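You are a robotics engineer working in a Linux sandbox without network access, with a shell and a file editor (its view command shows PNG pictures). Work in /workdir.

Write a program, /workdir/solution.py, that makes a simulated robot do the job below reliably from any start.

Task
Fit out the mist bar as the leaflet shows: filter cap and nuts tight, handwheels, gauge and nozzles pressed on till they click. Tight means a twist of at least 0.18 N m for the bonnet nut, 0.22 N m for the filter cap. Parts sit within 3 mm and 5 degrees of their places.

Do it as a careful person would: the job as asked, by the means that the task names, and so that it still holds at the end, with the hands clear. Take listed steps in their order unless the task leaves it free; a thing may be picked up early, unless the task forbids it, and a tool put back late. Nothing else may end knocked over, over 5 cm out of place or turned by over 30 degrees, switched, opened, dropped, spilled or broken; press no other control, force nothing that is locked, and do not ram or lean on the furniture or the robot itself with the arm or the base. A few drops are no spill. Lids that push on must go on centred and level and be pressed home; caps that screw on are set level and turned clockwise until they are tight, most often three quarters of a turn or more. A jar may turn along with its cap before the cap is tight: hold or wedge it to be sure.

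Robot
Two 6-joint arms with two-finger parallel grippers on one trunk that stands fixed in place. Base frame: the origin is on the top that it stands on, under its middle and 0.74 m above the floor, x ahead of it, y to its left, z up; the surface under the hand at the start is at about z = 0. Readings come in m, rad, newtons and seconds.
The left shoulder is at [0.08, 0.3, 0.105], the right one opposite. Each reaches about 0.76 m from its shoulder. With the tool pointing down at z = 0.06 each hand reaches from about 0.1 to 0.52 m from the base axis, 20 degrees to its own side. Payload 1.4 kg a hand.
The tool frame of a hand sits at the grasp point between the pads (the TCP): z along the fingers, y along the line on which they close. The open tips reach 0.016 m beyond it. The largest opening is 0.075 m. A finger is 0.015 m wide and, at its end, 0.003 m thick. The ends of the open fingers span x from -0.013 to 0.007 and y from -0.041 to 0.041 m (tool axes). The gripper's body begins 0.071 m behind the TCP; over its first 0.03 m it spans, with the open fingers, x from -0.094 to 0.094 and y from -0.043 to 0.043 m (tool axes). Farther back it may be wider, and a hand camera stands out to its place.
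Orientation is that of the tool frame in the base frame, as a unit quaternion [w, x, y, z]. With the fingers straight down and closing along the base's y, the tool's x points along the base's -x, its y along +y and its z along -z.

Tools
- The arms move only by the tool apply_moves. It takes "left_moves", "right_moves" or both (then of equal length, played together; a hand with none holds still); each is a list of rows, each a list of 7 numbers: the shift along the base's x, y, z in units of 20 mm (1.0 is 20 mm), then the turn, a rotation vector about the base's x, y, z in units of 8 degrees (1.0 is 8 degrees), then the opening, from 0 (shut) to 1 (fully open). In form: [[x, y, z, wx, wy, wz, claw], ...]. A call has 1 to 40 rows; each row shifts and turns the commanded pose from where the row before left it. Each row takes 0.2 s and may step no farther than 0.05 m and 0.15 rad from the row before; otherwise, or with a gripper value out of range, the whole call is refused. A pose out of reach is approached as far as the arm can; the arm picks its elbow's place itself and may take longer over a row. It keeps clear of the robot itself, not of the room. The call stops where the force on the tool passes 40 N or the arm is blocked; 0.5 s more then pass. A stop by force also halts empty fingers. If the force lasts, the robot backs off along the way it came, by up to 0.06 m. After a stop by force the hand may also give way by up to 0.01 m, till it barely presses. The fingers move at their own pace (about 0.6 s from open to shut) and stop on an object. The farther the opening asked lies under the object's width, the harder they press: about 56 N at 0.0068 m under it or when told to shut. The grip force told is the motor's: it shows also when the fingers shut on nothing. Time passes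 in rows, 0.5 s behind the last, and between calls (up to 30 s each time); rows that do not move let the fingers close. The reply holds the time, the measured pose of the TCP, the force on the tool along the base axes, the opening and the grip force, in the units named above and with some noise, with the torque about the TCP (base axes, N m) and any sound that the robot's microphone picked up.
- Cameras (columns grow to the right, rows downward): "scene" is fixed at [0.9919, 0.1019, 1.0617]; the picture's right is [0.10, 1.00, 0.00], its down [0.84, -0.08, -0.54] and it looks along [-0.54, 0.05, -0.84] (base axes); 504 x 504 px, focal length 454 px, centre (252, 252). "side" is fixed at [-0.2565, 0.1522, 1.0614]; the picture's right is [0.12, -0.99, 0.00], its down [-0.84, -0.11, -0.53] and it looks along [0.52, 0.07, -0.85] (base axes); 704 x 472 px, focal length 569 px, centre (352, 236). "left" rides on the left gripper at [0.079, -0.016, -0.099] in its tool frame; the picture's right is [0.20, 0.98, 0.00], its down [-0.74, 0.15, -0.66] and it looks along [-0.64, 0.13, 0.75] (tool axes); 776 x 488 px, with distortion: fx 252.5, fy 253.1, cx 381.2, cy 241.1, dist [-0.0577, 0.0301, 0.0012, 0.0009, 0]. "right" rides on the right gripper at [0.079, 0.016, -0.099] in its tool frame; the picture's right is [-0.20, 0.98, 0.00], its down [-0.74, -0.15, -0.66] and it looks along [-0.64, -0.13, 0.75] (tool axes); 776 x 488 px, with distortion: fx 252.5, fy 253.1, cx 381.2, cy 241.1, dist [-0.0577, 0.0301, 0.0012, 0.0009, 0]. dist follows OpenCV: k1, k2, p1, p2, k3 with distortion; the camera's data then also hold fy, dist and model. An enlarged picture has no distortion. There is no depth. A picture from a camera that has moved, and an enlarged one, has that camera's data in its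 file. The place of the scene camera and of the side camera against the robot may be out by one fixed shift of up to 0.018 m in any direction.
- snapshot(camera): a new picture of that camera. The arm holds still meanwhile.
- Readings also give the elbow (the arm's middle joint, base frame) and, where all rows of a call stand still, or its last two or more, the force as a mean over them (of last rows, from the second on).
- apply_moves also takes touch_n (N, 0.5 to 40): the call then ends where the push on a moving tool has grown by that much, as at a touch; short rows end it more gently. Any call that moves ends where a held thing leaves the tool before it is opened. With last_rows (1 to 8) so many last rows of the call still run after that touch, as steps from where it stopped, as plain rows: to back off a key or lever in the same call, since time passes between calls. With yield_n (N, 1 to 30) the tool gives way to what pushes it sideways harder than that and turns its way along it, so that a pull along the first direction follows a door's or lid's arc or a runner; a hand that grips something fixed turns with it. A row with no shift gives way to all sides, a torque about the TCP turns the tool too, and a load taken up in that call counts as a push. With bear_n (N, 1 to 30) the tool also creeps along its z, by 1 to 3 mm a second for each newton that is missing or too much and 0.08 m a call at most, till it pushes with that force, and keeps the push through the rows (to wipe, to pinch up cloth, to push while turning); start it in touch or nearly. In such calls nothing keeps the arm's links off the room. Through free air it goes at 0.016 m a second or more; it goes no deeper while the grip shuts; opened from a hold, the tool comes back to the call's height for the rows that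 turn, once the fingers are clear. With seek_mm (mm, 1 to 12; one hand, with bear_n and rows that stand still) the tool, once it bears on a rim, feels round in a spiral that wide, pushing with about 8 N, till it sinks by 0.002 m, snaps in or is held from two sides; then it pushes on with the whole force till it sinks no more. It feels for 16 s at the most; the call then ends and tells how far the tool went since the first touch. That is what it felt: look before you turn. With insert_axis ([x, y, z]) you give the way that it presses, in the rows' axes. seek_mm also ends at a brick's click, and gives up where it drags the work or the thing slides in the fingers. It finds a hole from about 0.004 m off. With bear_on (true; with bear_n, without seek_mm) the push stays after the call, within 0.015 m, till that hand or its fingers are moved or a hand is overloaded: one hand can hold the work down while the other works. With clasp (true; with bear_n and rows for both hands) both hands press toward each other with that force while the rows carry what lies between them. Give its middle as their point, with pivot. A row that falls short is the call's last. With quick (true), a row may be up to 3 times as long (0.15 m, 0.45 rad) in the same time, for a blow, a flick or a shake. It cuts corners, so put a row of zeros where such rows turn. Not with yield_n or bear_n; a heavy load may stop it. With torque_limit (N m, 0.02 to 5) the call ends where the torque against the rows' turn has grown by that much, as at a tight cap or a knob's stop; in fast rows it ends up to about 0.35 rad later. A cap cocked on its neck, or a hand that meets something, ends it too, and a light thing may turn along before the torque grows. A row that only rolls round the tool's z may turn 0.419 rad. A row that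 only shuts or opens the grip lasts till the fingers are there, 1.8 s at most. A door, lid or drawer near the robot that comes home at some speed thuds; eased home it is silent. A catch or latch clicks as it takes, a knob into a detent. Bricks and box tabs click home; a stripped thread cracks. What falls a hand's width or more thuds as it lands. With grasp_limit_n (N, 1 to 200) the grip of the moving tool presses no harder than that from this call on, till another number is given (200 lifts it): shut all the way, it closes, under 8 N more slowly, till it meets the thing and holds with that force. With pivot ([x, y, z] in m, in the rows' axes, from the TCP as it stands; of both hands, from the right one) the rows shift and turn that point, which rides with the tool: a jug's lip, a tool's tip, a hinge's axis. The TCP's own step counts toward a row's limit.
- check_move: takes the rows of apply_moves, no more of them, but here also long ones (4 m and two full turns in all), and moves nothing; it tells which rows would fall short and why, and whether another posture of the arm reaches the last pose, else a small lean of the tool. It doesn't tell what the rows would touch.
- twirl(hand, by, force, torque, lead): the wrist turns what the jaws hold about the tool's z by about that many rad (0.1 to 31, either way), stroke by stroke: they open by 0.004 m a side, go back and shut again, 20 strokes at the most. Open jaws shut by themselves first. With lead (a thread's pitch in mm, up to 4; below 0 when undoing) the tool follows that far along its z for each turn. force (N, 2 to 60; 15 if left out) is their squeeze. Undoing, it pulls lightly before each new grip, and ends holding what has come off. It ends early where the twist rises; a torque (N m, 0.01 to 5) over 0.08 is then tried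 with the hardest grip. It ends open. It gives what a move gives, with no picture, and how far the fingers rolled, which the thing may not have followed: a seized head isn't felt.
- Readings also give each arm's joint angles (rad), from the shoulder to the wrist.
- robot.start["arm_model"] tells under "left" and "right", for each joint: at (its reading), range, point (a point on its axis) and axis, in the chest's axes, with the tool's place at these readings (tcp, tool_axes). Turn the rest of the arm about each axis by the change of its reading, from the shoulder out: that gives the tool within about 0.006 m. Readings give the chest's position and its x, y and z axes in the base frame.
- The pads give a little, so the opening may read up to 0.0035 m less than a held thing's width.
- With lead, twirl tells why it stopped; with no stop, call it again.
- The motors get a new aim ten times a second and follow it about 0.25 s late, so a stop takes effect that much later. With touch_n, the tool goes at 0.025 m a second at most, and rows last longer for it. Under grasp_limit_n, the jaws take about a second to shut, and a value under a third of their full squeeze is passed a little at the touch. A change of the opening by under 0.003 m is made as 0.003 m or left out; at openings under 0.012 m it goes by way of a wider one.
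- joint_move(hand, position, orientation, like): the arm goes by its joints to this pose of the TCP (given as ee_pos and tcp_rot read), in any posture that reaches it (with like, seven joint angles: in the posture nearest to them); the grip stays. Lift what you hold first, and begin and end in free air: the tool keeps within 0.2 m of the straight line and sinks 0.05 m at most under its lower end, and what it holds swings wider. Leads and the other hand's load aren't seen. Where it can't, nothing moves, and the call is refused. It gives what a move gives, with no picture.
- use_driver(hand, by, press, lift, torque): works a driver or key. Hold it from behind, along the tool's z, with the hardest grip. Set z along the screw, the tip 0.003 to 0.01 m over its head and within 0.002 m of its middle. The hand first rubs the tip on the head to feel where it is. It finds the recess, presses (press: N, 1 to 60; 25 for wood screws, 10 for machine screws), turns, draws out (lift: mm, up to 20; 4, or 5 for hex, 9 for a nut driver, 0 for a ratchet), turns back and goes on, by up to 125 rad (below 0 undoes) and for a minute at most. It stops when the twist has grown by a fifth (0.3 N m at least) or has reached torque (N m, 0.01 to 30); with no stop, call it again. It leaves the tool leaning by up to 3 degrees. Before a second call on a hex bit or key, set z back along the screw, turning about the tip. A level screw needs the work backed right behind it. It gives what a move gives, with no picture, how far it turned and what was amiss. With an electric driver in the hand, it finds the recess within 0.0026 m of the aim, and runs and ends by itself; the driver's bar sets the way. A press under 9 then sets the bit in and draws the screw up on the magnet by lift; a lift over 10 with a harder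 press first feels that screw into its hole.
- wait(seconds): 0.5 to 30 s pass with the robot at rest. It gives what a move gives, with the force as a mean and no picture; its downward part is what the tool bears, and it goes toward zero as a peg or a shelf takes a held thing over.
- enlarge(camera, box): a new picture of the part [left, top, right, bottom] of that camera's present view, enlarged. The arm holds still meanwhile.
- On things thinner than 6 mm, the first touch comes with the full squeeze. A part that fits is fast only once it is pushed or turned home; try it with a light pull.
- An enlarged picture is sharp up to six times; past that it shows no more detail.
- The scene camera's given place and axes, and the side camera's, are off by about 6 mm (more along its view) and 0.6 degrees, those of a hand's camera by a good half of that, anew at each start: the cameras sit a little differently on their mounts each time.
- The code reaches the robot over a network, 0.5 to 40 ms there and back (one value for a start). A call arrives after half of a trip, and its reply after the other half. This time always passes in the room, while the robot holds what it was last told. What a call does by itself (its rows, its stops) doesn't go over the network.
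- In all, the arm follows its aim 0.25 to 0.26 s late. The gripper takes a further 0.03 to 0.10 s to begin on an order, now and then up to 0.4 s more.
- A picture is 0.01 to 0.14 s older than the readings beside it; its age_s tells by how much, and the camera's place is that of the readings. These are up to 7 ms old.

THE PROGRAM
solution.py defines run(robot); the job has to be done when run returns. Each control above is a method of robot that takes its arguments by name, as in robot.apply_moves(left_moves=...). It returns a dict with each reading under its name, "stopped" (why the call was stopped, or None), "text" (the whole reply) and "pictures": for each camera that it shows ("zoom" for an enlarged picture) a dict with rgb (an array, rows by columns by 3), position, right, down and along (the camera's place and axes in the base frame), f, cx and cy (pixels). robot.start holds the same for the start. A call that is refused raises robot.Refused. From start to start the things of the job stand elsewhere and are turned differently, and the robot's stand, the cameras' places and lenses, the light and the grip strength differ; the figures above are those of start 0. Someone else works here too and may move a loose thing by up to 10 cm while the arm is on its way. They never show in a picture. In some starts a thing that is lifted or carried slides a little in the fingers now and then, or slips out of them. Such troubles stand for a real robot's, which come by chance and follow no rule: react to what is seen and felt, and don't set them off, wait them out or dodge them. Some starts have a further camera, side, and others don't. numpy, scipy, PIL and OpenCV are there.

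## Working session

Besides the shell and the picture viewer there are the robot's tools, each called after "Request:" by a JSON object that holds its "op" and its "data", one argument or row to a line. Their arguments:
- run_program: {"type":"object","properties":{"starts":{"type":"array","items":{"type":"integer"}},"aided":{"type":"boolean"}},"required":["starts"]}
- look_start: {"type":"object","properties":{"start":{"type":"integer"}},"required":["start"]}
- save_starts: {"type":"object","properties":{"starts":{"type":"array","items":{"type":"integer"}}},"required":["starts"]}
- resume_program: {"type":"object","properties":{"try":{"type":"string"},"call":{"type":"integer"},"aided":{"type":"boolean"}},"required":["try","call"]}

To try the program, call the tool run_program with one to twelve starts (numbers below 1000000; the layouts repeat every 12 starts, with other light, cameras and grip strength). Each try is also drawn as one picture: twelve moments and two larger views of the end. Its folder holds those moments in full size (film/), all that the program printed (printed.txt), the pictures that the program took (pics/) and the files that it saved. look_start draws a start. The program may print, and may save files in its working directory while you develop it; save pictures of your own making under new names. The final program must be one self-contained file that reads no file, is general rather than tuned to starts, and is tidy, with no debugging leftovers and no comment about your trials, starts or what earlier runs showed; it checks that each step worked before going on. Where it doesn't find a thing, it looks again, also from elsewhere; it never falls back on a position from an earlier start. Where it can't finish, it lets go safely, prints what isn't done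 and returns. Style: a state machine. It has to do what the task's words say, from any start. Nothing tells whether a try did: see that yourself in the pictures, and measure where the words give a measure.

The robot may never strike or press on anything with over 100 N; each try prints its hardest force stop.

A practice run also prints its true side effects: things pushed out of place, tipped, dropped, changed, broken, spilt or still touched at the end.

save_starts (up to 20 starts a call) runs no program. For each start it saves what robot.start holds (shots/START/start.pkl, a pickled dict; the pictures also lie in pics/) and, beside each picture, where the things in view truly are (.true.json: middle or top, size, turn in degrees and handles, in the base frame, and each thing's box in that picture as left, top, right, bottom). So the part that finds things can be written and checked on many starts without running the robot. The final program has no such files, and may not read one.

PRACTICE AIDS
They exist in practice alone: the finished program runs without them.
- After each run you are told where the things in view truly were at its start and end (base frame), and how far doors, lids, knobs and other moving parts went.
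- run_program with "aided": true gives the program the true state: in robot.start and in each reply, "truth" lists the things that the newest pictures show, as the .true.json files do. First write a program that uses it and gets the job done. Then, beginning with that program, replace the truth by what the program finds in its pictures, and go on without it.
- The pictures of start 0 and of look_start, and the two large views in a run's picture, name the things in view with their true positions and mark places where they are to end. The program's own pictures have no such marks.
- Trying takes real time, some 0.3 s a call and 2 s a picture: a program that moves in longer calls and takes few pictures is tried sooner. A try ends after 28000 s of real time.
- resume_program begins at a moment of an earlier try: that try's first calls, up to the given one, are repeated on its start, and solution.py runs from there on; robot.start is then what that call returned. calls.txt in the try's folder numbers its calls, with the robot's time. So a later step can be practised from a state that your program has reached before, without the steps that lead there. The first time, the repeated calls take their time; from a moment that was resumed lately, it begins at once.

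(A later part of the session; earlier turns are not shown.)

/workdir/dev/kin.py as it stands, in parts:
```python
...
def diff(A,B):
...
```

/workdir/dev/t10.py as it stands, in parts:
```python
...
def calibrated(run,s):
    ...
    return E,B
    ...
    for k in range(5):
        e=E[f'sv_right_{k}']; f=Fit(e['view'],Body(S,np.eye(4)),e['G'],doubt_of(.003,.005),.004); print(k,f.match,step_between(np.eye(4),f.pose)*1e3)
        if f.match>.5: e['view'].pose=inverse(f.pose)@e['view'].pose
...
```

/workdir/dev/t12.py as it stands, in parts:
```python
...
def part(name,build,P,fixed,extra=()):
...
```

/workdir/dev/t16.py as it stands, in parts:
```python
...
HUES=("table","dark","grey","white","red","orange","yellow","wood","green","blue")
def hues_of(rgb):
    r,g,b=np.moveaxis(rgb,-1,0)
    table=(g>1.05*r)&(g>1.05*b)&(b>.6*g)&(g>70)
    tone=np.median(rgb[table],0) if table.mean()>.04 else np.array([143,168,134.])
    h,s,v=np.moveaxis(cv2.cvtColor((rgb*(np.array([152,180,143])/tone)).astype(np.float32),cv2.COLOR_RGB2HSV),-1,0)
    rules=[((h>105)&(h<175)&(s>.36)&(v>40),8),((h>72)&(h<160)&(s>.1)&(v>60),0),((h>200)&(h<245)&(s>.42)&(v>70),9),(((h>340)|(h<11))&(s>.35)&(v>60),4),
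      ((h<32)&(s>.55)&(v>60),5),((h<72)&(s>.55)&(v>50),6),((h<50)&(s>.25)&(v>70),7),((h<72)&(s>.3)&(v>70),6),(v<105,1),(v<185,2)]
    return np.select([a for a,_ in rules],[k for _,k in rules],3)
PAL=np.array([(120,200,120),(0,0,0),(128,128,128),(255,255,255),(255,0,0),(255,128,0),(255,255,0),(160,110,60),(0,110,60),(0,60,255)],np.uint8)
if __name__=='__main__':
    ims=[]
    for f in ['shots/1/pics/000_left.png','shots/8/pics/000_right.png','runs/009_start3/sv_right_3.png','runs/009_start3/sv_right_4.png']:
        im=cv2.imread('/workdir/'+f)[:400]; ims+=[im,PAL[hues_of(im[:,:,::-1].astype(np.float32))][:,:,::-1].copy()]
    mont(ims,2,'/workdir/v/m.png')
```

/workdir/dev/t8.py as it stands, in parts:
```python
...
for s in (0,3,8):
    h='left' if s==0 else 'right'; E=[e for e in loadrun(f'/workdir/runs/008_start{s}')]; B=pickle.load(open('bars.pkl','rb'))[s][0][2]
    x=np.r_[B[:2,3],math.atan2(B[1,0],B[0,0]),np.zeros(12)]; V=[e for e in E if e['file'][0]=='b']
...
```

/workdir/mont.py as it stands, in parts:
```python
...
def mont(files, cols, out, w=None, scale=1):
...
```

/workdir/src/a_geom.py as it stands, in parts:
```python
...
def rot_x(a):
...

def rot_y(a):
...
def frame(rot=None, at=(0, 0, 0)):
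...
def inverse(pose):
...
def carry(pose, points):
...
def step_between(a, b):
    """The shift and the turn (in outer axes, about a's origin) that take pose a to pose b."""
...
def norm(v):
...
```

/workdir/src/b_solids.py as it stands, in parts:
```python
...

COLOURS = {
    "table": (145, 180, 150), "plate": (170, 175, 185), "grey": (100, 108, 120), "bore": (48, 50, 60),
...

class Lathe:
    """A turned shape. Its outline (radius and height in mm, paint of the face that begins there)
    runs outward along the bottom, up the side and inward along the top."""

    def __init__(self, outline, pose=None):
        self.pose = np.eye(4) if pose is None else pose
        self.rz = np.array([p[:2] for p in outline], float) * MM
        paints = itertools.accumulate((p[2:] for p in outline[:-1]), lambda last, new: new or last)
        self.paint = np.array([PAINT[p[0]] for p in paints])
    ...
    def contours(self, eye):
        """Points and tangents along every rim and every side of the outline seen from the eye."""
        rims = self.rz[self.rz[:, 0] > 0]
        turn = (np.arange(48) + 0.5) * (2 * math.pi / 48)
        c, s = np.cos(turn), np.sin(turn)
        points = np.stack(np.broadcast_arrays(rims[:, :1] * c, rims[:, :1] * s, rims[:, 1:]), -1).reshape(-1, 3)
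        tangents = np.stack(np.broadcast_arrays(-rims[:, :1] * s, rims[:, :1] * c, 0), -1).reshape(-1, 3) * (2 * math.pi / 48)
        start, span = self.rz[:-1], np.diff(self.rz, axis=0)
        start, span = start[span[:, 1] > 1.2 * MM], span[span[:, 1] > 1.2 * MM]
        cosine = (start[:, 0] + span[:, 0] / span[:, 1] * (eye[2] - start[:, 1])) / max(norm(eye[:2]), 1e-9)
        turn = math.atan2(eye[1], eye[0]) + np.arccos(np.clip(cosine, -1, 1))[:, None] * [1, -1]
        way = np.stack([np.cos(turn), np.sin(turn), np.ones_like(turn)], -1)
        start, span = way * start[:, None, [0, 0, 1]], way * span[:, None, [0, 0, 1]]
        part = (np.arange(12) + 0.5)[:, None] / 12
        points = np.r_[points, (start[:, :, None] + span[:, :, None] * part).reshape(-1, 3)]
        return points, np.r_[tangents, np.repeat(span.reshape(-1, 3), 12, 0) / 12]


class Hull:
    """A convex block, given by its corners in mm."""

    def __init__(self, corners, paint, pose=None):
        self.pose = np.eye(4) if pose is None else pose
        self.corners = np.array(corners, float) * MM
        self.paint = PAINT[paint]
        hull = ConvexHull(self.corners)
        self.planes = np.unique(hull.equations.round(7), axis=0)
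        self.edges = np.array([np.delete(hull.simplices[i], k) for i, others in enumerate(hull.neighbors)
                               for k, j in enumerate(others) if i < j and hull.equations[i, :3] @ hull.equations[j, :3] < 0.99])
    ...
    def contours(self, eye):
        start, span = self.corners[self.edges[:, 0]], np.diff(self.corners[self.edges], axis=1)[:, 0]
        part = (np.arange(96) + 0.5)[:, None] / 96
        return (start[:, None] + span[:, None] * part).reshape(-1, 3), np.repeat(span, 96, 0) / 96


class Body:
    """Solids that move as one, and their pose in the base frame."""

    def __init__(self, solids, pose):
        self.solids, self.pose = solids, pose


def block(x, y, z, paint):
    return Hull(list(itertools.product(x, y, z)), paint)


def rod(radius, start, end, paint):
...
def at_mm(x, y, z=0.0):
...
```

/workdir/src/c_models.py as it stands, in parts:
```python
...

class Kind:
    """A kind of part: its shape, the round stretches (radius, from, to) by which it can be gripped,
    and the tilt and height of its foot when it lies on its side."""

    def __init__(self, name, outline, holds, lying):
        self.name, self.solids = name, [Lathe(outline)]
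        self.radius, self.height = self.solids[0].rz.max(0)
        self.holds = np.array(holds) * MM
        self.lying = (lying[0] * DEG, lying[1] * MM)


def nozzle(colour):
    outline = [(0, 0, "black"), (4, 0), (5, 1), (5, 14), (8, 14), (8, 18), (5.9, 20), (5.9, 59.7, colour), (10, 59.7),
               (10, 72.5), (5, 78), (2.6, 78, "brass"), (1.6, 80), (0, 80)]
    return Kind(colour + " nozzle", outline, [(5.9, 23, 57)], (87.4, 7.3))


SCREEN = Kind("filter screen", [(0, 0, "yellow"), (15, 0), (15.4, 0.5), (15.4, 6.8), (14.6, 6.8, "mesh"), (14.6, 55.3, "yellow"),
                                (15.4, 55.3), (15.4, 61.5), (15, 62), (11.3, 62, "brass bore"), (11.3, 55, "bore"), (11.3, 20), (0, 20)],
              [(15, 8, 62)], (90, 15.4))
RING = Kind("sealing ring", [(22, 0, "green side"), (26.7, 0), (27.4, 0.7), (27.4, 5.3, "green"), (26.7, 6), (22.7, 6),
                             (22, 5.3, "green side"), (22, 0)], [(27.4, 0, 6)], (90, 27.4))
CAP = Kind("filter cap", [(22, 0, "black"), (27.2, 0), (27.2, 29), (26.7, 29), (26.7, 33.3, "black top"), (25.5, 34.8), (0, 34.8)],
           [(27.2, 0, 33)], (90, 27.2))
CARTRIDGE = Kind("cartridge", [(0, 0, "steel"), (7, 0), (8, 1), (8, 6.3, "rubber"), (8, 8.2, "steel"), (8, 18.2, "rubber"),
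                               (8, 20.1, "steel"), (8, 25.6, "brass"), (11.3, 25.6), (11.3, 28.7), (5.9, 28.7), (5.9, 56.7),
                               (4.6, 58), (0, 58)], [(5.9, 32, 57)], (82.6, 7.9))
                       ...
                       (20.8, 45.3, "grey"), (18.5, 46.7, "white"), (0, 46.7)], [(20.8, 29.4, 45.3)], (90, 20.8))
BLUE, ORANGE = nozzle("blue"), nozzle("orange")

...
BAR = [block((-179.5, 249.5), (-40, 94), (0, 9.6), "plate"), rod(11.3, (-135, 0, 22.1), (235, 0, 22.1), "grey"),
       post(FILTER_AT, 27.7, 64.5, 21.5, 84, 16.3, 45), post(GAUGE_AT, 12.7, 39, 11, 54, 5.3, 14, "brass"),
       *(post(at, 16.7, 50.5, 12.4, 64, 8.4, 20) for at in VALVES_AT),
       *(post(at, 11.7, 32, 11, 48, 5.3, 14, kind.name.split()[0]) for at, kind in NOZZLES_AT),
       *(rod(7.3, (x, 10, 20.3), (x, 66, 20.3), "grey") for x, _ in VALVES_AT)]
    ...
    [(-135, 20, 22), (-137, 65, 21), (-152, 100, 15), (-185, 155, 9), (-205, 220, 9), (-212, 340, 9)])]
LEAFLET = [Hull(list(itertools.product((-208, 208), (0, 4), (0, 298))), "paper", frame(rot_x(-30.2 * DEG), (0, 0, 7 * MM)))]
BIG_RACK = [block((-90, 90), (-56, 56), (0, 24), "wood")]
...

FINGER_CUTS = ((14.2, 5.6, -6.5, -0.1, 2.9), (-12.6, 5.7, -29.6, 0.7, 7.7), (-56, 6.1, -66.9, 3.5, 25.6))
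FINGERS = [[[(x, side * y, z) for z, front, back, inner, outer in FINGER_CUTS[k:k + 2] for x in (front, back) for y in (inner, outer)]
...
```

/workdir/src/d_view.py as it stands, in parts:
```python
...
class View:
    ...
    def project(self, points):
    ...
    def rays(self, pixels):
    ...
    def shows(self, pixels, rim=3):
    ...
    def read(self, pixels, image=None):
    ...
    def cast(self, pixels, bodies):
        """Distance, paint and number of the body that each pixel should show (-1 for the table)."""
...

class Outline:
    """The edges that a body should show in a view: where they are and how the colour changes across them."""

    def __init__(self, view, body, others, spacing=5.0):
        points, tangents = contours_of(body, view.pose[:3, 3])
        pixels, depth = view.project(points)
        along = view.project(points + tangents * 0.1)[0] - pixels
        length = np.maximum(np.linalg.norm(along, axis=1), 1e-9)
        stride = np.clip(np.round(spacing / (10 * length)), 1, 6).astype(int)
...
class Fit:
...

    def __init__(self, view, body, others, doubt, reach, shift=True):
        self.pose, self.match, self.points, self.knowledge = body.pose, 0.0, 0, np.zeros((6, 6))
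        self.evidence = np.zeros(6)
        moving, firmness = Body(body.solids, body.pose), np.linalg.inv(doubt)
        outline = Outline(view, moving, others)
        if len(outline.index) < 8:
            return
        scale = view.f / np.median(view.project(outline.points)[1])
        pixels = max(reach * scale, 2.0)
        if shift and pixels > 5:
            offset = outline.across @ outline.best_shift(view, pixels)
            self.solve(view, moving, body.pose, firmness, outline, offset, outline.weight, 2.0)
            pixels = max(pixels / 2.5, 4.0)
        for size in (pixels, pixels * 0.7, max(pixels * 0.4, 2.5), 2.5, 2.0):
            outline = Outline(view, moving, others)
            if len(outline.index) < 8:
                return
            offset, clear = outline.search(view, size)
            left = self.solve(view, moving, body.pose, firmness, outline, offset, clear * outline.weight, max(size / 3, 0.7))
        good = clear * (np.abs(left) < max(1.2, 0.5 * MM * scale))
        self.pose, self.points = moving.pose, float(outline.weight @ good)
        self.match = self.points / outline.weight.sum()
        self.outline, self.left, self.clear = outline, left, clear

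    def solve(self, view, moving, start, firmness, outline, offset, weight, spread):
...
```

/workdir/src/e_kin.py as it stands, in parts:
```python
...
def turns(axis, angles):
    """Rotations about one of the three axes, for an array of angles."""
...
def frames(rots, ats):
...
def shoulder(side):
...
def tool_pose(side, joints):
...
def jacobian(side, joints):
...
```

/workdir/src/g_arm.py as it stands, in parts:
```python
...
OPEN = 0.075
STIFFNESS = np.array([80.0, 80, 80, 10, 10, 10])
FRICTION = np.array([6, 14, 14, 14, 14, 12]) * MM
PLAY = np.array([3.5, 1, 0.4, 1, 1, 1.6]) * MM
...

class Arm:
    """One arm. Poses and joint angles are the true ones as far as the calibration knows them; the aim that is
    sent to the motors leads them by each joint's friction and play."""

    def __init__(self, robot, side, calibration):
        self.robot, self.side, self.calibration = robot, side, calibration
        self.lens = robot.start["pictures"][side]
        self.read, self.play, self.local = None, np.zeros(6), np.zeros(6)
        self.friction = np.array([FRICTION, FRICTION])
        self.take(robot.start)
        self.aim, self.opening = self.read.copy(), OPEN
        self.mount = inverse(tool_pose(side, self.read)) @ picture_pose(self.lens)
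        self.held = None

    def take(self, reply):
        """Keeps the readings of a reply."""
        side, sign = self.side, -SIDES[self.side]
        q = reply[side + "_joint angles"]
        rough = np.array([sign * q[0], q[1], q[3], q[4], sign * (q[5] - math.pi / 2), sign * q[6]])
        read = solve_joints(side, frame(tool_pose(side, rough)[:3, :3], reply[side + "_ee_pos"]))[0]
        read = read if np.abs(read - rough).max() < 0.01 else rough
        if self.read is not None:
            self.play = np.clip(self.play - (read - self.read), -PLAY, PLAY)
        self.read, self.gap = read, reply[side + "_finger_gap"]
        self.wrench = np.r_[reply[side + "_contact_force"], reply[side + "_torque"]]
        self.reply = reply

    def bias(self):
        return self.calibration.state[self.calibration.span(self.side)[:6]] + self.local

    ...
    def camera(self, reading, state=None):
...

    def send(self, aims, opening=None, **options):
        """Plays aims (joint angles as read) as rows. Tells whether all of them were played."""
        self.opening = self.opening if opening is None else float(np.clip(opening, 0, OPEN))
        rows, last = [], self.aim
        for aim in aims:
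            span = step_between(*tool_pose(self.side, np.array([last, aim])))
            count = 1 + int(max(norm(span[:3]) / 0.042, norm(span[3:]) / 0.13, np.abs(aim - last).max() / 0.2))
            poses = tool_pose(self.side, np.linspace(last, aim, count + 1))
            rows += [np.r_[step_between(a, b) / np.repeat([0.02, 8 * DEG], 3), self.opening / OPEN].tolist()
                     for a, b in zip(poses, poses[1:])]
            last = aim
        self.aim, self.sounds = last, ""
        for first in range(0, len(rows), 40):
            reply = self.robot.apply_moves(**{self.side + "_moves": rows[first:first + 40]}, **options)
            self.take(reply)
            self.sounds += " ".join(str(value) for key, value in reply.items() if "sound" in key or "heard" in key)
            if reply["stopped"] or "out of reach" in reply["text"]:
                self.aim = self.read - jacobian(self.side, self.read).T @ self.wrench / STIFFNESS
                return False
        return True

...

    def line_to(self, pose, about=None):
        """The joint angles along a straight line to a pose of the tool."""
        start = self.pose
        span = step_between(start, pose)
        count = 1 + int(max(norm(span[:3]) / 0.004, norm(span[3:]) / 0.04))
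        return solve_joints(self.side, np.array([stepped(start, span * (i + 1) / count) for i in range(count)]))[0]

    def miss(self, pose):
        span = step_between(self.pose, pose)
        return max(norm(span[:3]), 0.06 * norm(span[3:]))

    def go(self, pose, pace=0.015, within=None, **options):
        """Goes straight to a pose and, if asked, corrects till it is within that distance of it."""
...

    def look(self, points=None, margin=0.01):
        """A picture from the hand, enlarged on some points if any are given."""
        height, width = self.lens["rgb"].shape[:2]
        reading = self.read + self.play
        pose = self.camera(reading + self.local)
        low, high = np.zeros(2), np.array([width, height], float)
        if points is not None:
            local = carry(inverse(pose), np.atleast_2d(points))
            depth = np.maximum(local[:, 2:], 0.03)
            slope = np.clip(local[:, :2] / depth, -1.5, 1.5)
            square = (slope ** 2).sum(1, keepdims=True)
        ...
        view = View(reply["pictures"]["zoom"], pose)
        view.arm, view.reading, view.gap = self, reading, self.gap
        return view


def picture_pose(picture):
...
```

View /workdir/v/m.png

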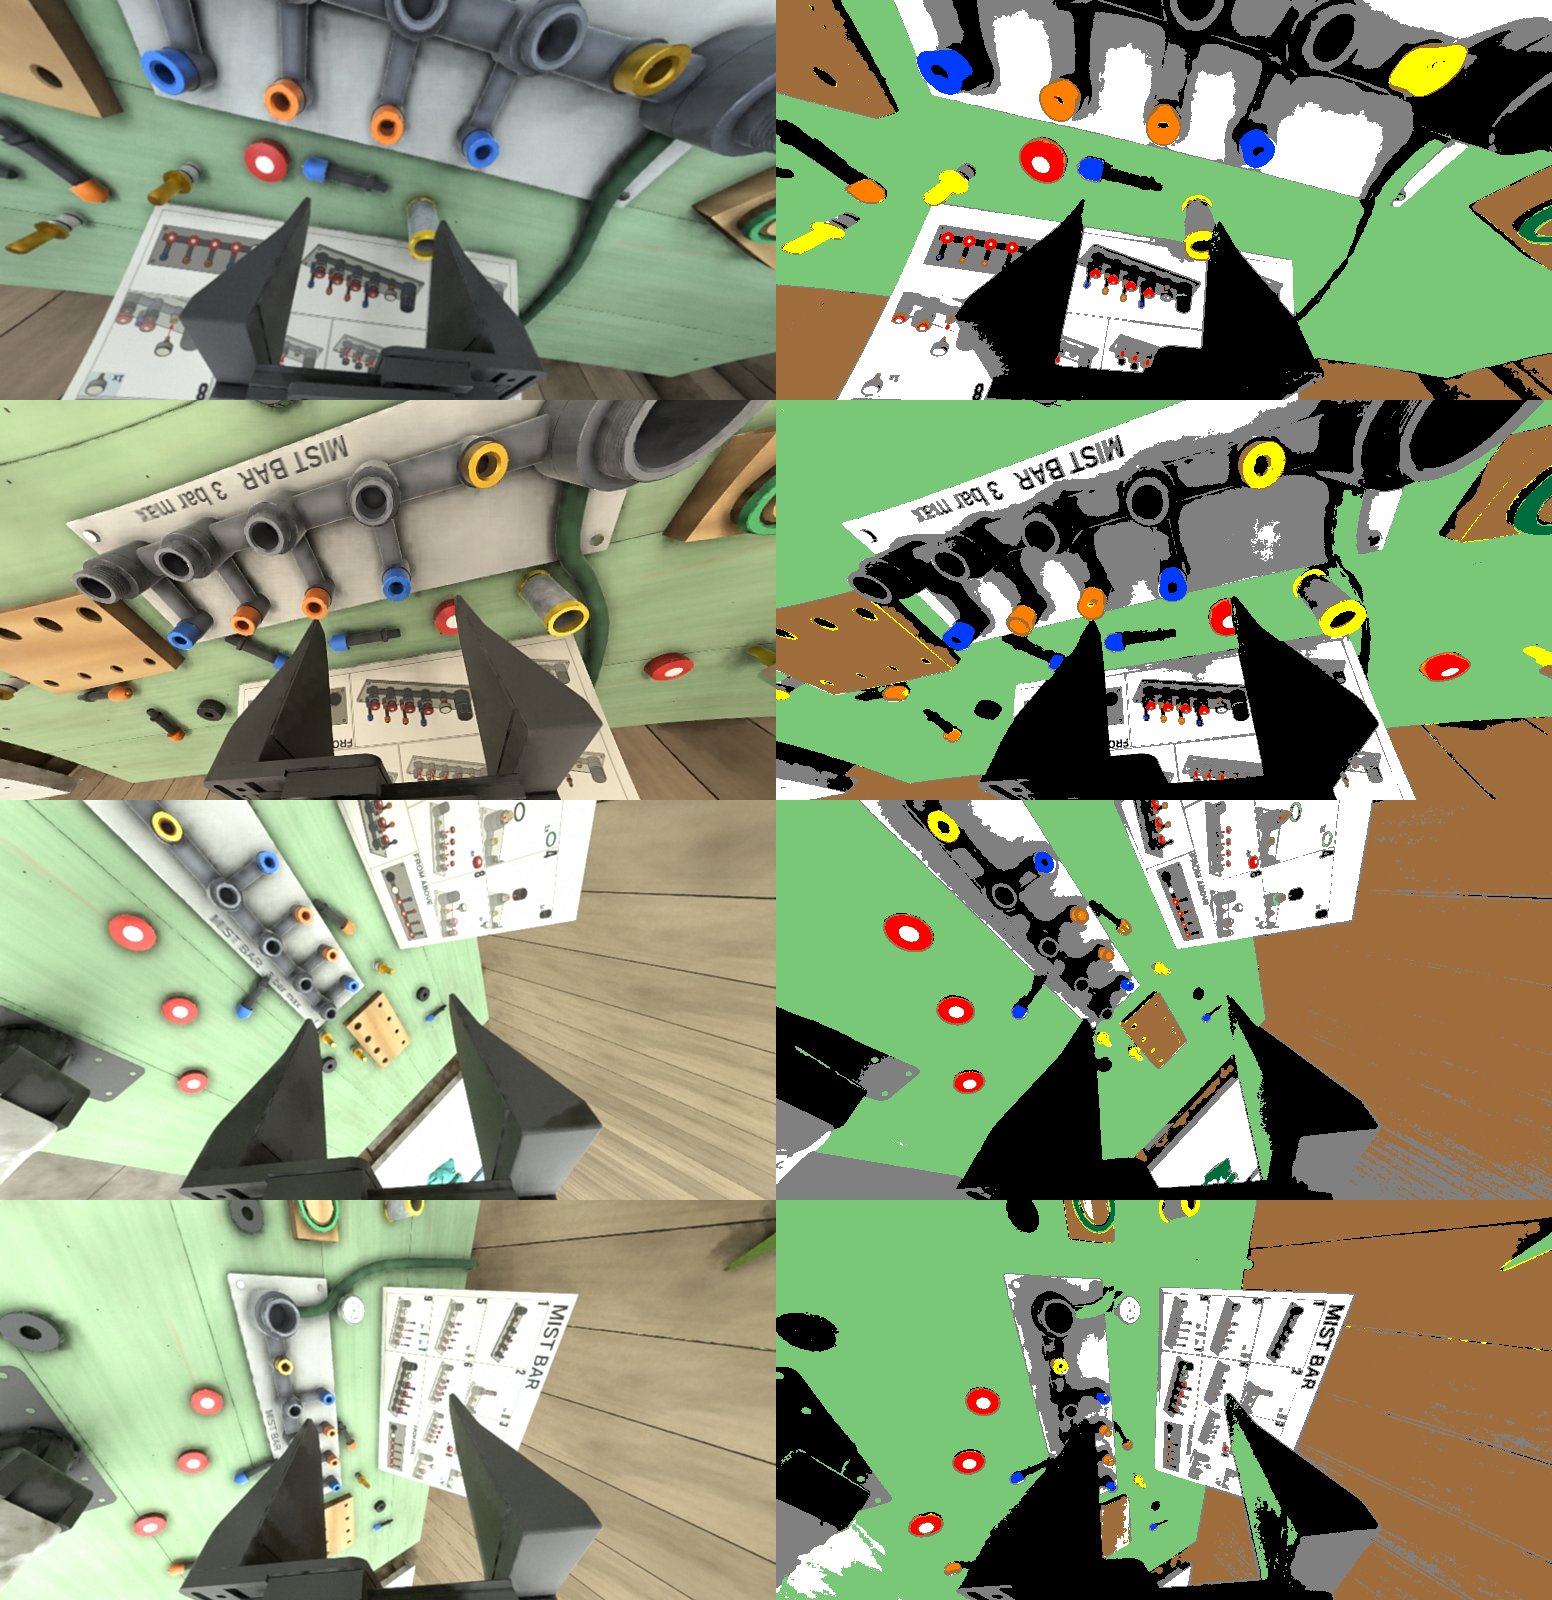

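```bash
cd /workdir/dev; cat > t17.py <<'E'
from t10 import *
import json
bars=pickle.load(open('bars.pkl','rb'))
for s in range(12):
    B=bars[s][0][2]; T=json.load(open(f'/workdir/shots/{s}/pics/000_scene.true.json'))['things']
    p=carry(inverse(B),[t['centre'] for t in T]); c=np.array([t['centre'] for t in T])
    near=[(t['name'][:8],(np.array(t['centre'][:2])).round(2).tolist()) for t in T if min(norm(np.array(t['centre'][:2])-a) for a in ((.06,.3),(.06,-.3),(0,0)))<.17]
    print(s,p.min(0)[:2].round(2),p.max(0)[:2].round(2),'j1',[carry(inverse(B),shoulder(h))[:2].round(2).tolist() for h in SIDES],near)
E_,B=calibrated('009',3); out=[]
for k in (1,3,4,0):
    v=E_[f'sv_right_{k}']['view']; xx,yy=np.meshgrid(np.arange(-.1,.25,.0009),np.arange(.1,-.5,-.0009)); P=carry(inverse(B),np.c_[xx.ravel(),yy.ravel(),np.full(xx.size,.01)]); uv=v.project(P)[0].reshape(*xx.shape,2)
    im=cv2.remap(v.rgb[:,:,::-1],uv.astype(np.float32),None,cv2.INTER_CUBIC).clip(0,255).astype(np.uint8)
    for x in np.arange(-.1,.25,.05):
        cv2.putText(im,'%d'%round(x*100),(int((x+.1)/.0009)-8,12),0,.4,(0,0,255))
        for y in np.arange(-.5,.1,.05): cv2.circle(im,(int((x+.1)/.0009),int((.1-y)/.0009)),2,(255,0,255),-1); cv2.putText(im,'%d'%round(y*100),(0,int((.1-y)/.0009)+4),0,.4,(0,0,255))
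    out.append(im)
mont(out,4,'/workdir/v/m.png')
for q in ([0,-.5,1.9,1.3,0,0],[0,-.25,1.25,1.47,0,0],[0,-.7,1.9,1.47,0,0]): print(tool_pose('left',np.array(q))[:3,3]-shoulder('left')*[1,1,0])
E
rm -f ../v/m.png; python t17.py
```

```text
0 [-0.3 -0.3] [0.36 0.16] j1 [[0.19, -0.37], [0.62, 0.06]] [('bonnet n', [0.16, -0.03]), ('bonnet n', [0.14, 0.21])]
1 [-0.29 -0.24] [0.54 0.27] j1 [[0.07, -0.23], [0.67, -0.23]] [('valve ca', [0.05, 0.17]), ('red hand', [0.15, 0.44]), ('bonnet n', [0.15, 0.34]), ('red hand', [0.14, 0.27])]
2 [-0.3  -0.22] [0.44 0.26] j1 [[0.24, -0.31], [0.66, 0.12]] [('valve ca', [0.16, 0.28]), ('red hand', [0.22, 0.31]), ('orange m', [0.14, 0.07]), ('bonnet n', [0.13, 0.23])]
3 [-0.27 -0.23] [0.4  0.22] j1 [[-0.58, -0.29], [0.02, -0.28]] [('red hand', [0.11, -0.46]), ('bonnet n', [0.12, -0.17]), ('red hand', [0.15, -0.04])]
4 [-0.37 -0.25] [0.52 0.17] j1 [[-0.49, -0.32], [0.11, -0.32]] [('valve ca', [0.2, -0.34]), ('bonnet n', [0.13, -0.42]), ('red hand', [0.14, 0.03])]
5 [-0.31 -0.29] [0.44 0.3 ] j1 [[-0.55, 0.12], [-0.13, -0.31]] []
6 [-0.27 -0.22] [0.43 0.24] j1 [[-0.51, -0.3], [0.09, -0.3]] [('red hand', [0.14, -0.08]), ('blue mis', [0.14, -0.43]), ('red hand', [0.18, -0.2])]
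7 [-0.3  -0.27] [0.51 0.22] j1 [[0.24, -0.32], [0.66, 0.1]] [('valve ca', [0.1, -0.13]), ('valve ca', [0.15, 0.33]), ('valve ca', [0.19, -0.21]), ('valve ca', [0.07, 0.05]), ('bonnet n', [0.16, 0.17]), ('bonnet n', [0.16, 0.25])]
8 [-0.37 -0.26] [0.52 0.23] j1 [[-0.59, -0.3], [0.01, -0.3]] [('red hand', [0.15, 0.01]), ('bonnet n', [0.18, -0.36])]
9 [-0.28 -0.25] [0.41 0.27] j1 [[0.2, -0.37], [0.62, 0.06]] [('valve ca', [0.08, 0.16]), ('orange m', [0.15, 0.05])]
10 [-0.25 -0.23] [0.45 0.19] j1 [[-0.51, 0.04], [-0.08, -0.38]] [('red hand', [0.15, -0.02])]
11 [-0.34 -0.27] [0.54 0.18] j1 [[-0.51, 0.15], [-0.08, -0.27]] [('red hand', [0.18, -0.3]), ('red hand', [-0.07, -0.07])]
[0.1875 0.     0.2015]
[0.2434 0.     0.3282]
[0.1265 0.     0.2176]
```

View /workdir/v/m.png

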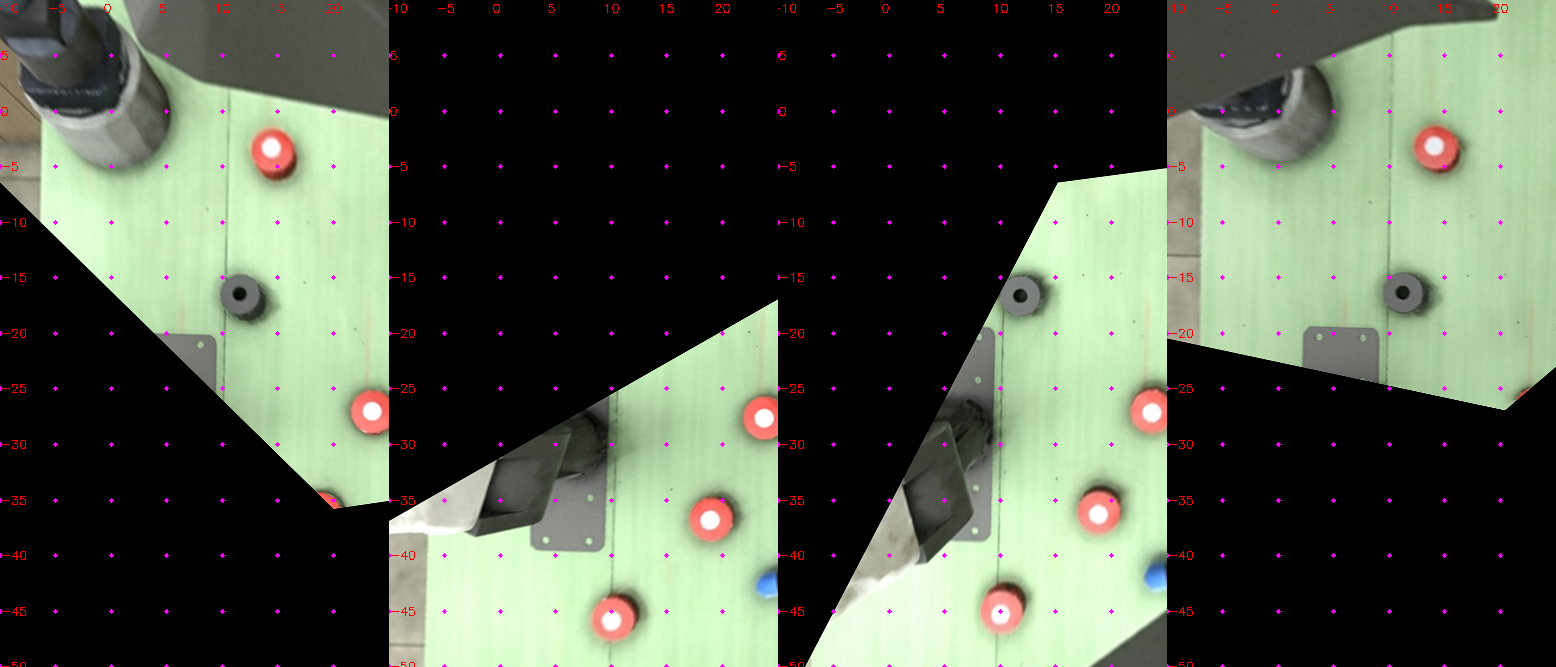

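```bash
cd /workdir; python - <<'E'
import re
s=open('src/b_solids.py').read()
a=s.index('COLOURS = {'); b=s.index('class Lathe:')
s=s[:a]+'''HUES = ("table", "dark", "grey", "white", "red", "orange", "yellow", "wood", "green", "blue")
COLOURS = {  # each paint's usual colour, and the hues that it may show
    "table": ((145, 180, 150), "table"), "plate": ((170, 175, 185), "white grey"), "grey": ((100, 108, 120), "grey dark"),
    "bore": ((48, 50, 60), "dark grey"), "black": ((48, 52, 53), "dark"), "black top": ((78, 78, 86), "dark grey"),
    "rubber": ((25, 25, 28), "dark grey"), "finger": ((62, 64, 68), " ".join(HUES)), "white": ((220, 224, 230), "white grey"),
    "paper": ((225, 225, 220), "white grey dark red blue orange"), "steel": ((185, 185, 182), "white grey dark"),
    "mesh": ((125, 132, 138), "grey white dark"), "chrome": ((115, 135, 115), "table grey dark white"),
    "wood": ((205, 165, 120), "wood"), "wood side": ((125, 100, 65), "wood dark yellow"),
    "hose": ((45, 85, 60), "dark table green"), "green": ((60, 170, 110), "green"), "green side": ((25, 95, 55), "green dark"),
    "red": ((220, 65, 65), "red"), "red side": ((140, 45, 35), "red orange"),
    "blue": ((50, 105, 220), "blue"), "blue bore": ((25, 60, 140), "blue dark"),
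    "orange": ((228, 120, 50), "orange wood"), "orange bore": ((150, 60, 15), "orange dark"),
    "brass": ((175, 135, 20), "yellow"), "brass bore": ((85, 70, 15), "yellow dark"), "yellow": ((205, 180, 45), "yellow"),
    "unknown": ((0, 0, 0), " ".join(HUES)),
}
PAINT = {name: i for i, name in enumerate(COLOURS)}
PALETTE = np.array([colour for colour, _ in COLOURS.values()], float)
LIKENESS = np.array([[1 if hue in hues.split() else -1 if hue == "table" else -0.6 for hue in HUES] for _, hues in COLOURS.values()])


'''+s[b:]
s=s.replace('''        return points, np.r_[tangents, np.repeat(span.reshape(-1, 3), 12, 0) / 12]
''','''        return points, np.r_[tangents, np.repeat(span.reshape(-1, 3), 12, 0) / 12]

    def skin(self, spacing):
        """Patches of the outer faces: place, normal times area, and paint."""
        for start, span, paint in zip(self.rz, np.diff(self.rz, axis=0), self.paint):
            bands = math.ceil(norm(span) / spacing) if span[1] >= 0 and norm(span) > 1.2 * MM else 0
            for band in range(bands):
                r, z = start + span * (band + 0.5) / bands
                count = max(6, round(2 * math.pi * r / spacing))
                for turn in (np.arange(count) + band / 2) * 2 * math.pi / count:
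                    way = np.array([math.cos(turn), math.sin(turn), 1])
                    yield *way * [r, r, z], *way * [span[1], span[1], -span[0]] * (2 * math.pi * r / count / bands), paint
''')
s=s.replace('''        return (start[:, None] + span[:, None] * part).reshape(-1, 3), np.repeat(span, 96, 0) / 96
''','''        return (start[:, None] + span[:, None] * part).reshape(-1, 3), np.repeat(span, 96, 0) / 96

    def skin(self, spacing):
        low, size = self.corners.min(0), np.ptp(self.corners, axis=0)
        counts = np.ceil(size / spacing).astype(int)
        for axis, side in itertools.product(range(3), (0, 1)):
            normal = np.eye(3)[axis] * (2 * side - 1) * np.prod(np.delete(size / counts, axis))
            for share in itertools.product(*([side] if i == axis else (np.arange(n) + 0.5) / n for i, n in enumerate(counts))):
                yield *(low + size * share), *normal, self.paint
''')
s=s.replace('''def block(x, y, z, paint):''','''class Skin:
    """The patches of some solids."""

    def __init__(self, solids, spacing):
        rows = []
        for solid in solids:
            patches = np.array(list(solid.skin(spacing)))
            rows.append(np.c_[carry(solid.pose, patches[:, :3]), patches[:, 3:6] @ solid.pose[:3, :3].T, patches[:, 6]])
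        rows = np.concatenate(rows)
        self.points, self.faces, self.paint = rows[:, :3], rows[:, 3:6], rows[:, 6].astype(int)


def block(x, y, z, paint):''')
open('src/b_solids.py','w').write(s)

s=open('src/c_models.py').read()
a=s.index('class Kind:'); b=s.index('def nozzle')
s=s[:a]+'''class Kind:
    """A kind of loose thing: its shape, how many there are, the hue by which it is spotted and half the width of
    that spot, and the poses in which it rests on a level top."""

    def __init__(self, name, solids, count, hue, spot, rests, spacing):
        self.name, self.solids, self.count, self.rests = name, solids, count, rests
        self.hue, self.spot = HUES.index(hue), spot * MM
        self.skin = Skin(solids, spacing * MM)
        self.middle = (self.skin.points.min(0) + self.skin.points.max(0)) / 2
        self.reach = float(np.linalg.norm(self.skin.points - self.middle, axis=1).max())


class PartKind(Kind):
    """A turned part. `hold` is the round stretch (radius, from, to) by which it is gripped, and `lying` the tilt of
    its axis and the height of its foot when it is on its side."""

    def __init__(self, name, outline, count, hue, spot, hold, lying, stands=True):
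        shape = Lathe(outline)
        self.radius, self.height = shape.rz.max(0)
        self.hold = np.array(hold) * MM
        rests = [np.eye(4), frame(rot_x(math.pi), (0, 0, self.height))] if stands else []
        rests.append(frame(rot_y(lying[0] * DEG), (0, 0, lying[1] * MM)))
        super().__init__(name, [shape], count, hue, spot, rests, 1.6 + self.radius / MM / 6)


'''+s[b:]
s=s.replace('return Kind(colour + " nozzle", outline, [(5.9, 23, 57)], (87.4, 7.3))','return PartKind(colour + " nozzle", outline, 2, colour, 8, (5.9, 21, 59), (87.4, 7.3), stands=False)')
a=s.index('SCREEN = Kind'); b=s.index('BLUE, ORANGE')
s=s[:a]+'''SCREEN = PartKind("filter screen", [
    (0, 0, "yellow"), (15, 0), (15.4, 0.5), (15.4, 6.8), (14.6, 6.8, "mesh"), (14.6, 55.3, "yellow"), (15.4, 55.3), (15.4, 61.5),
    (15, 62), (11.3, 62, "brass bore"), (11.3, 55, "bore"), (11.3, 20), (0, 20)], 1, "yellow", 4, (15, 0, 62), (90, 15.4))
RING = PartKind("sealing ring", [
    (22, 0, "green side"), (26.7, 0), (27.4, 0.7), (27.4, 5.3, "green"), (26.7, 6), (22.7, 6), (22, 5.3, "green side"), (22, 0)],
    1, "green", 3, (27.4, 0, 6), (90, 27.4))
CAP = PartKind("filter cap", [
    (22, 0, "black"), (27.2, 0), (27.2, 29), (26.7, 29), (26.7, 33.3, "black top"), (25.5, 34.8), (0, 34.8)],
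    1, "dark", 22, (27.2, 0, 33), (90, 27.2))
CARTRIDGE = PartKind("cartridge", [
    (0, 0, "steel"), (7, 0), (8, 1), (8, 6.3, "rubber"), (8, 8.2, "steel"), (8, 18.2, "rubber"), (8, 20.1, "steel"), (8, 25.6, "brass"),
    (11.3, 25.6), (11.3, 28.7), (5.9, 28.7), (5.9, 56.7), (4.6, 58), (0, 58)], 4, "yellow", 7, (5.9, 29, 57), (82.6, 7.9))
NUT = PartKind("bonnet nut", [
    (13, 0, "black"), (18.2, 0), (18.2, 11), (17.8, 11), (17.8, 14.8, "black top"), (6.6, 15.1, "black"), (6.6, 12), (13, 12), (13, 0)],
    4, "dark", 10, (18.1, 0, 15), (90, 18.1))
WHEEL = PartKind("handwheel", [
    (6, 0, "red side"), (19, 0), (18.9, 12.4, "red"), (8, 14.7, "white"), (0, 14.7)], 4, "red", 7, (19, 0, 12.4), (90, 19))
GAUGE = PartKind("gauge", [
    (0, 0, "brass"), (3.8, 0), (4.8, 1), (4.8, 15.4), (7.9, 15.4), (7.9, 29.4, "chrome"), (20.8, 29.4), (20.8, 45.3, "grey"),
    (18.5, 46.7, "white"), (0, 46.7)], 1, "white", 9, (20.8, 29.4, 45.3), (90, 20.8))
'''+s[b:]
a=s.index('LEAFLET = '); b=s.index('FINGER_CUTS')
s=s[:a]+'''WALL = [block((-900, 1000), (320, 400), (0, 900), "unknown")]
BAR_SKIN = Skin(BAR, 14 * MM)
SHEET = Hull(list(itertools.product((-208, 208), (0, 4), (0, 298))), "paper", frame(rot_x(-30.2 * DEG), (0, 0, 7 * MM)))
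LEAFLET = Kind("leaflet", [SHEET], 1, "white", 25, [np.eye(4)], 18)
BIG_RACK = Kind("big rack", [block((-90, 90), (-56, 56), (0, 24), "wood")], 1, "wood", 22, [np.eye(4)], 9)
PEG = Lathe([(0, 20, "wood side"), (25, 20), (25, 28), (18.8, 28), (18.8, 33, "wood"), (17.8, 34), (0, 34)], at_mm(25, 0))
SMALL_RACK = Kind("ring rack", [block((-72, 72), (-29, 29), (0, 20), "wood"), PEG], 1, "wood", 18, [np.eye(4)], 7)
FIXTURES = (LEAFLET, BIG_RACK, SMALL_RACK)
PARTS = (SCREEN, RING, CAP, CARTRIDGE, NUT, WHEEL, GAUGE, BLUE, ORANGE)

STAND = [rod(54, (0, 0, 0), (0, 0, 60), "unknown"), rod(40, (0, 0, 60), (0, 0, 110), "unknown"), rod(22, (0, 0, 110), (0, 0, 1000), "unknown")]
ARM_FOOT = [block((-37, 37), (-101, 101), (0, 20), "unknown"), rod(40, (0, 0, 20), (0, 0, 105), "unknown")]
LIMBS = ((1, [rod(46, (0, 0, -35), (0, 0, 300), "unknown")]), (2, [rod(42, (-55, 0, -20), (-60, 0, 280), "unknown")]))
WRIST = [rod(60, (-35, 0, -260), (-35, 0, -70), "unknown"), rod(18, (0, 0, -115), (100, 0, -108), "unknown")]

'''+s[b:]
open('src/c_models.py','w').write(s)

s=open('src/d_view.py').read()
s=s.replace('def __init__(self, view, body, others, doubt, reach, shift=True):','def __init__(self, view, body, others, doubt, reach, guess=None):')
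s=s.replace('moving, firmness = Body(body.solids, body.pose), np.linalg.inv(doubt)','moving, firmness = Body(body.solids, body.pose if guess is None else guess), np.linalg.inv(doubt)')
s=s.replace('if shift and pixels > 5:','if pixels > 5:')
s=s.replace('''class Outline:''','''def hues_of(rgb):
    """The hue of each pixel, once the table's colour has been brought to its usual one."""
    r, g, b = np.moveaxis(rgb, -1, 0)
    table = (g > 1.05 * r) & (g > 1.05 * b) & (b > 0.6 * g) & (g > 70)
    tone = np.median(rgb[table][::7], 0) if table.mean() > 0.04 else np.array([143, 168, 134])
    h, s, v = np.moveaxis(cv2.cvtColor((rgb * ([152, 180, 143] / tone)).astype(np.float32), cv2.COLOR_RGB2HSV), -1, 0)
    rules = [("green", (h > 105) & (h < 175) & (s > 0.36) & (v > 40)), ("table", (h > 72) & (h < 160) & (s > 0.1) & (v > 60)),
             ("blue", (h > 200) & (h < 245) & (s > 0.42) & (v > 70)), ("red", ((h > 340) | (h < 11)) & (s > 0.35) & (v > 60)),
             ("orange", (h < 32) & (s > 0.55) & (v > 60)), ("yellow", (h < 72) & (s > 0.55) & (v > 50)),
             ("wood", (h < 50) & (s > 0.25) & (v > 70)), ("yellow", (h < 72) & (s > 0.3) & (v > 70)), ("dark", v < 115), ("grey", v < 185)]
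    return np.select([rule for _, rule in rules], [HUES.index(hue) for hue, _ in rules], HUES.index("white"))


class Backdrop:
    """The hues of a view beside what the bodies known so far should show there."""

    GRAIN = 3

    def __init__(self, view, bodies):
        self.view, self.hues = view, hues_of(view.rgb)
        columns, rows = (np.arange(-(-size // self.GRAIN)) * self.GRAIN + 1.0 for size in (view.width, view.height))
        self.pixels = np.stack(np.meshgrid(columns, rows), -1)
        self.far, self.paint, _ = (a.reshape(self.pixels.shape[:2]) for a in view.cast(self.pixels.reshape(-1, 2), bodies))

    def add(self, body, kind):
        (middle,), (depth,) = self.view.project(carry(body.pose, kind.middle))
        size = 2.5 * kind.reach * self.view.f / max(depth - kind.reach, 1e-3)
        near = np.nonzero((np.abs(self.pixels - middle) < size).all(-1))
        if len(near[0]):
            far, paint, owner = self.view.cast(self.pixels[near], [body])
            first = (owner == 0) & (far < self.far[near] + 5 * MM)
            near = tuple(index[first] for index in near)
            self.far[near], self.paint[near] = far[first], paint[first]

    def rate(self, skin, poses):
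        """For each pose of a skin: how much better it would explain the picture (as an area), how well its hues agree
        (up to 1), and which share of it is in sight."""
        eye = self.view.pose[:3, 3]
        local = np.einsum("nji,nj->ni", poses[:, :3, :3], eye - poses[:, :3, 3])
        far = np.linalg.norm(local[:, None] - skin.points, axis=-1)
        area = np.maximum(local @ skin.faces.T - (skin.points * skin.faces).sum(1), 0) / far
        points = skin.points @ np.swapaxes(poses[:, :3, :3], 1, 2) + poses[:, None, :3, 3]
        pixels, depth = self.view.project(points.reshape(-1, 3))
        shown = (self.view.shows(pixels, 0) & (depth > 0.02)).reshape(area.shape)
        u, v = np.moveaxis(np.where(shown[..., None], pixels.reshape(*area.shape, 2) + 0.5, 0).astype(int), -1, 0)
        cell, hues = (v // self.GRAIN, u // self.GRAIN), self.hues[v, u]
        seen = area * (shown & (far < self.far[cell] + 8 * MM))
        agree = (seen * LIKENESS[skin.paint, hues]).sum(1)
        gain = (agree - (seen * LIKENESS[self.paint[cell], hues]).sum(1)) / 2
        return gain, agree / (seen.sum(1) + 1e-12), seen.sum(1) / (area.sum(1) + 1e-12)

    def slide(self, skin, pose, reach, turn=0.0, about=(0, 0, 0)):
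        """Slides and turns a pose on its level to where it explains the picture best."""
        moves = np.array(list(itertools.product((0, -1, 1, -2, 2), (0, -1, 1, -2, 2), (0, -1, 1) if turn else (0,)))) / [2, 2, 1]
        for share in (1, 0.5, 0.25, 0.12):
            rots, pivot = turns(2, moves[:, 2] * turn * share), carry(pose, about)
            poses = frames(rots, pivot - rots @ pivot + moves * [1, 1, 0] * reach * share) @ pose
            pose = poses[np.argmax(self.rate(skin, poses)[0])]
        return pose

    def spots(self, hue, least):
        """The pixel, the half width and the place of each unexplained spot of a hue that is at least that wide."""
        strange = (LIKENESS[self.paint, hue] < 0).astype(np.uint8)
        strange = cv2.erode(strange, np.ones((2, 2), np.uint8)).repeat(self.GRAIN, 0).repeat(self.GRAIN, 1)
        mask = ((self.hues == hue) & strange[:self.view.height, :self.view.width]).astype(np.uint8)
        inside = cv2.distanceTransform(cv2.morphologyEx(mask, cv2.MORPH_CLOSE, np.ones((3, 3), np.uint8)), cv2.DIST_L2, 3)
        count, labels, boxes, _ = cv2.connectedComponentsWithStats((inside > 1).astype(np.uint8))
        for label in range(1, count):
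            left, top, width, height = boxes[label, :4]
            box = np.s_[top:top + height, left:left + width]
            v, u = np.add(np.unravel_index(np.argmax(inside[box] * (labels[box] == label)), (height, width)), (top, left))
            far = self.far[v // self.GRAIN, u // self.GRAIN]
            place = self.view.pose[:3, 3] + self.view.rays([u, v])[0] * far
            size = inside[v, u] * self.view.project(place)[1][0] / self.view.f
            if size > least and far < 0.75:
                yield np.array([u, v], float), size, place


class Outline:''')
open('src/d_view.py','w').write(s)

s=open('src/g_arm.py').read()
a=s.index('class Arm:'); b=s.index('    def take(self')
s=s[:a]+'''class Arm:
    """One arm. Poses and joint angles are the true ones as far as the calibration knows them; the aim that is
    sent to the motors leads them by each joint's sag, friction and play."""

    def __init__(self, robot, side, calibration):
        self.robot, self.side, self.calibration = robot, side, calibration
        self.lens = robot.start["pictures"][side]
        self.read, self.play = None, np.zeros(6)
        self.sag, self.friction = np.zeros(6), FRICTION.copy()
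        self.take(robot.start)
        self.aim, self.opening, self.adrift, self.heard = self.read.copy(), OPEN, False, ""
        self.mount = inverse(tool_pose(side, self.read)) @ picture_pose(self.lens)
        self.held = None

'''+s[b:]
s=s.replace("[:6]] + self.local","[:6]]")
a=s.index('    def send(self'); b=s.index('    def line_to')
s=s[:a]+'''    def rows_to(self, aims):
        rows, last = [], self.aim
        for aim in aims:
            span = step_between(*tool_pose(self.side, np.array([last, aim])))
            count = 1 + int(max(norm(span[:3]) / 0.042, norm(span[3:]) / 0.13, np.abs(aim - last).max() / 0.2))
            poses = tool_pose(self.side, np.linspace(last, aim, count + 1))
            rows += [np.r_[step_between(a, b) / np.repeat([0.02, 8 * DEG], 3), self.opening / OPEN].tolist()
                     for a, b in zip(poses, poses[1:])]
            last = aim
        return rows

    def anchor(self):
        """After a call that was cut short the motors' aim is unknown: sets it to where the arm is."""
        if self.adrift:
            self.aim, self.adrift = self.read.copy(), False
            pose = tool_pose(self.side, self.aim)
            turn = np.roll(Rotation.from_matrix(pose[:3, :3]).as_quat(), 1)
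            try:
                self.take(self.robot.joint_move(hand=self.side, position=pose[:3, 3].tolist(), orientation=turn.tolist(),
                                                like=self.reply[self.side + "_joint angles"]))
            except self.robot.Refused:
                self.adrift = True

    def send(self, aims, opening=None, **options):
        """Plays aims (joint angles as read) as rows. Tells whether all of them were played."""
        self.anchor()
        self.opening = self.opening if opening is None else float(np.clip(opening, 0, OPEN))
        rows, self.aim = self.rows_to(aims), aims[-1]
        for first in range(0, len(rows), 40):
            reply = self.robot.apply_moves(**{self.side + "_moves": rows[first:first + 40]}, **options)
            self.take(reply)
            self.heard += " ".join(line for line in reply["text"].splitlines() if "sound" in line or "heard" in line)
            if reply["stopped"] or "out of reach" in reply["text"]:
                self.aim, self.adrift = self.read.copy(), True
                return False
        return True

    def reaches(self, path):
        """Asks the robot whether it would follow a path of joint angles without meeting itself."""
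        self.anchor()
        rows = self.rows_to(np.asarray(path) - self.bias())
        return "every row is in reach" in self.robot.check_move(**{self.side + "_moves": rows[:40]})["text"]

    def follow(self, path, pace=0.04, rest=2, free=True, **options):
        """Goes through joint angles, at most `pace` metres a row, easing in and out. In free air it learns
        the joints' friction from where they end."""
        self.anchor()
        path = np.r_[[self.joints], np.atleast_2d(path)]
        travel = np.linalg.norm(np.diff(tool_pose(self.side, path)[:, :3, 3], axis=0), axis=1)
        along = np.r_[0, np.cumsum(np.maximum(travel, 0.3 * np.linalg.norm(np.diff(path, axis=0), axis=1)) + 1e-9)]
        count = math.ceil(along[-1] / pace) + 2 * (along[-1] > pace)
        steps = np.minimum(np.minimum(np.arange(count) + 1, count - np.arange(count)), 3)
        goals = np.array([np.interp(np.cumsum(steps) / steps.sum() * along[-1], along, angles) for angles in path.T]).T
        aims, last, turned, way, slack = [], path[0], path[0], np.zeros(6), -self.play
        for goal in goals:
            moved = np.abs(goal - last) > 1.5 * MM
            turned = np.where(moved & (np.sign(goal - last) != way), last, turned)
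            way, last = np.where(moved, np.sign(goal - last), way), np.where(moved, goal, last)
            slack = np.where(way == 0, slack, way * PLAY)
            aims.append(goal - self.bias() + self.sag + slack + way * self.friction)
        played = self.send(aims + aims[-1:] * rest + [aims[-1] - way * self.friction], **options)
        if played and free:
            short = np.clip(path[-1] - self.joints, -8 * MM, 8 * MM) * (np.abs(path[-1] - turned) > 8 * MM) * np.abs(way)
            self.sag = np.clip(self.sag + 0.4 * short, -FRICTION, FRICTION)
            self.friction = np.clip(self.friction + 0.2 * way * short, 0.4 * FRICTION, 2 * FRICTION)
        return played

'''+s[b:]
a=s.index('    def miss(self'); b=s.index('    def look(self')
s=s[:a]+'''    def go(self, pose, pace=0.015, **options):
        return self.follow(self.line_to(pose), pace, **options)

    def nudge(self, point, goal, within):
        """Brings a point of the tool over a goal with the two wrist joints, which move more finely than the others."""
        for _ in range(4):
            at = carry(self.pose, point)
            miss = (goal - at)[:2]
            if norm(miss) < within:
                return True
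            slopes = jacobian(self.side, self.joints)[:, 3:5]
            slopes = (slopes[:3] + np.cross(slopes[3:].T, at - self.pose[:3, 3]).T)[:2]
            turn = np.linalg.solve(slopes.T @ slopes + 0.02 ** 2 * np.eye(2), slopes.T @ miss)
            if not self.follow(self.joints + np.r_[0, 0, 0, np.clip(turn, -0.03, 0.03), 0]):
                break
        return False

    def grip(self, opening, **options):
        """Works the fingers while the arm stands still."""
        self.anchor()
        self.send([self.aim] * 3, opening, **options)

'''+s[b:]
s=s.replace("pose = self.camera(reading + self.local)","pose = self.camera(reading)")
s=s.replace("view.arm, view.reading, view.gap = self, reading, self.gap","view.arm, view.reading, view.gap = self, reading, self.gap")
s=s.replace("FRICTION = np.array([6, 14, 14, 14, 14, 12]) * MM","FRICTION = np.array([7, 16, 14, 12, 11, 9]) * MM")
open('src/g_arm.py','w').write(s)
E
cd dev; python -c "
import time; t=time.time()
from lib import *
print(time.time()-t,[(k.name,len(k.skin.points)) for k in PARTS+FIXTURES],len(BAR_SKIN.points))"; grep -n "fin" t9.py t8.py | head -20
```

```text
0.3331029415130615 [('filter screen', 453), ('sealing ring', 78), ('filter cap', 288), ('cartridge', 351), ('bonnet nut', 217), ('handwheel', 192), ('gauge', 298), ('blue nozzle', 428), ('orange nozzle', 428), ('leaflet', 898), ('big rack', 718), ('ring rack', 730)] 1579
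```

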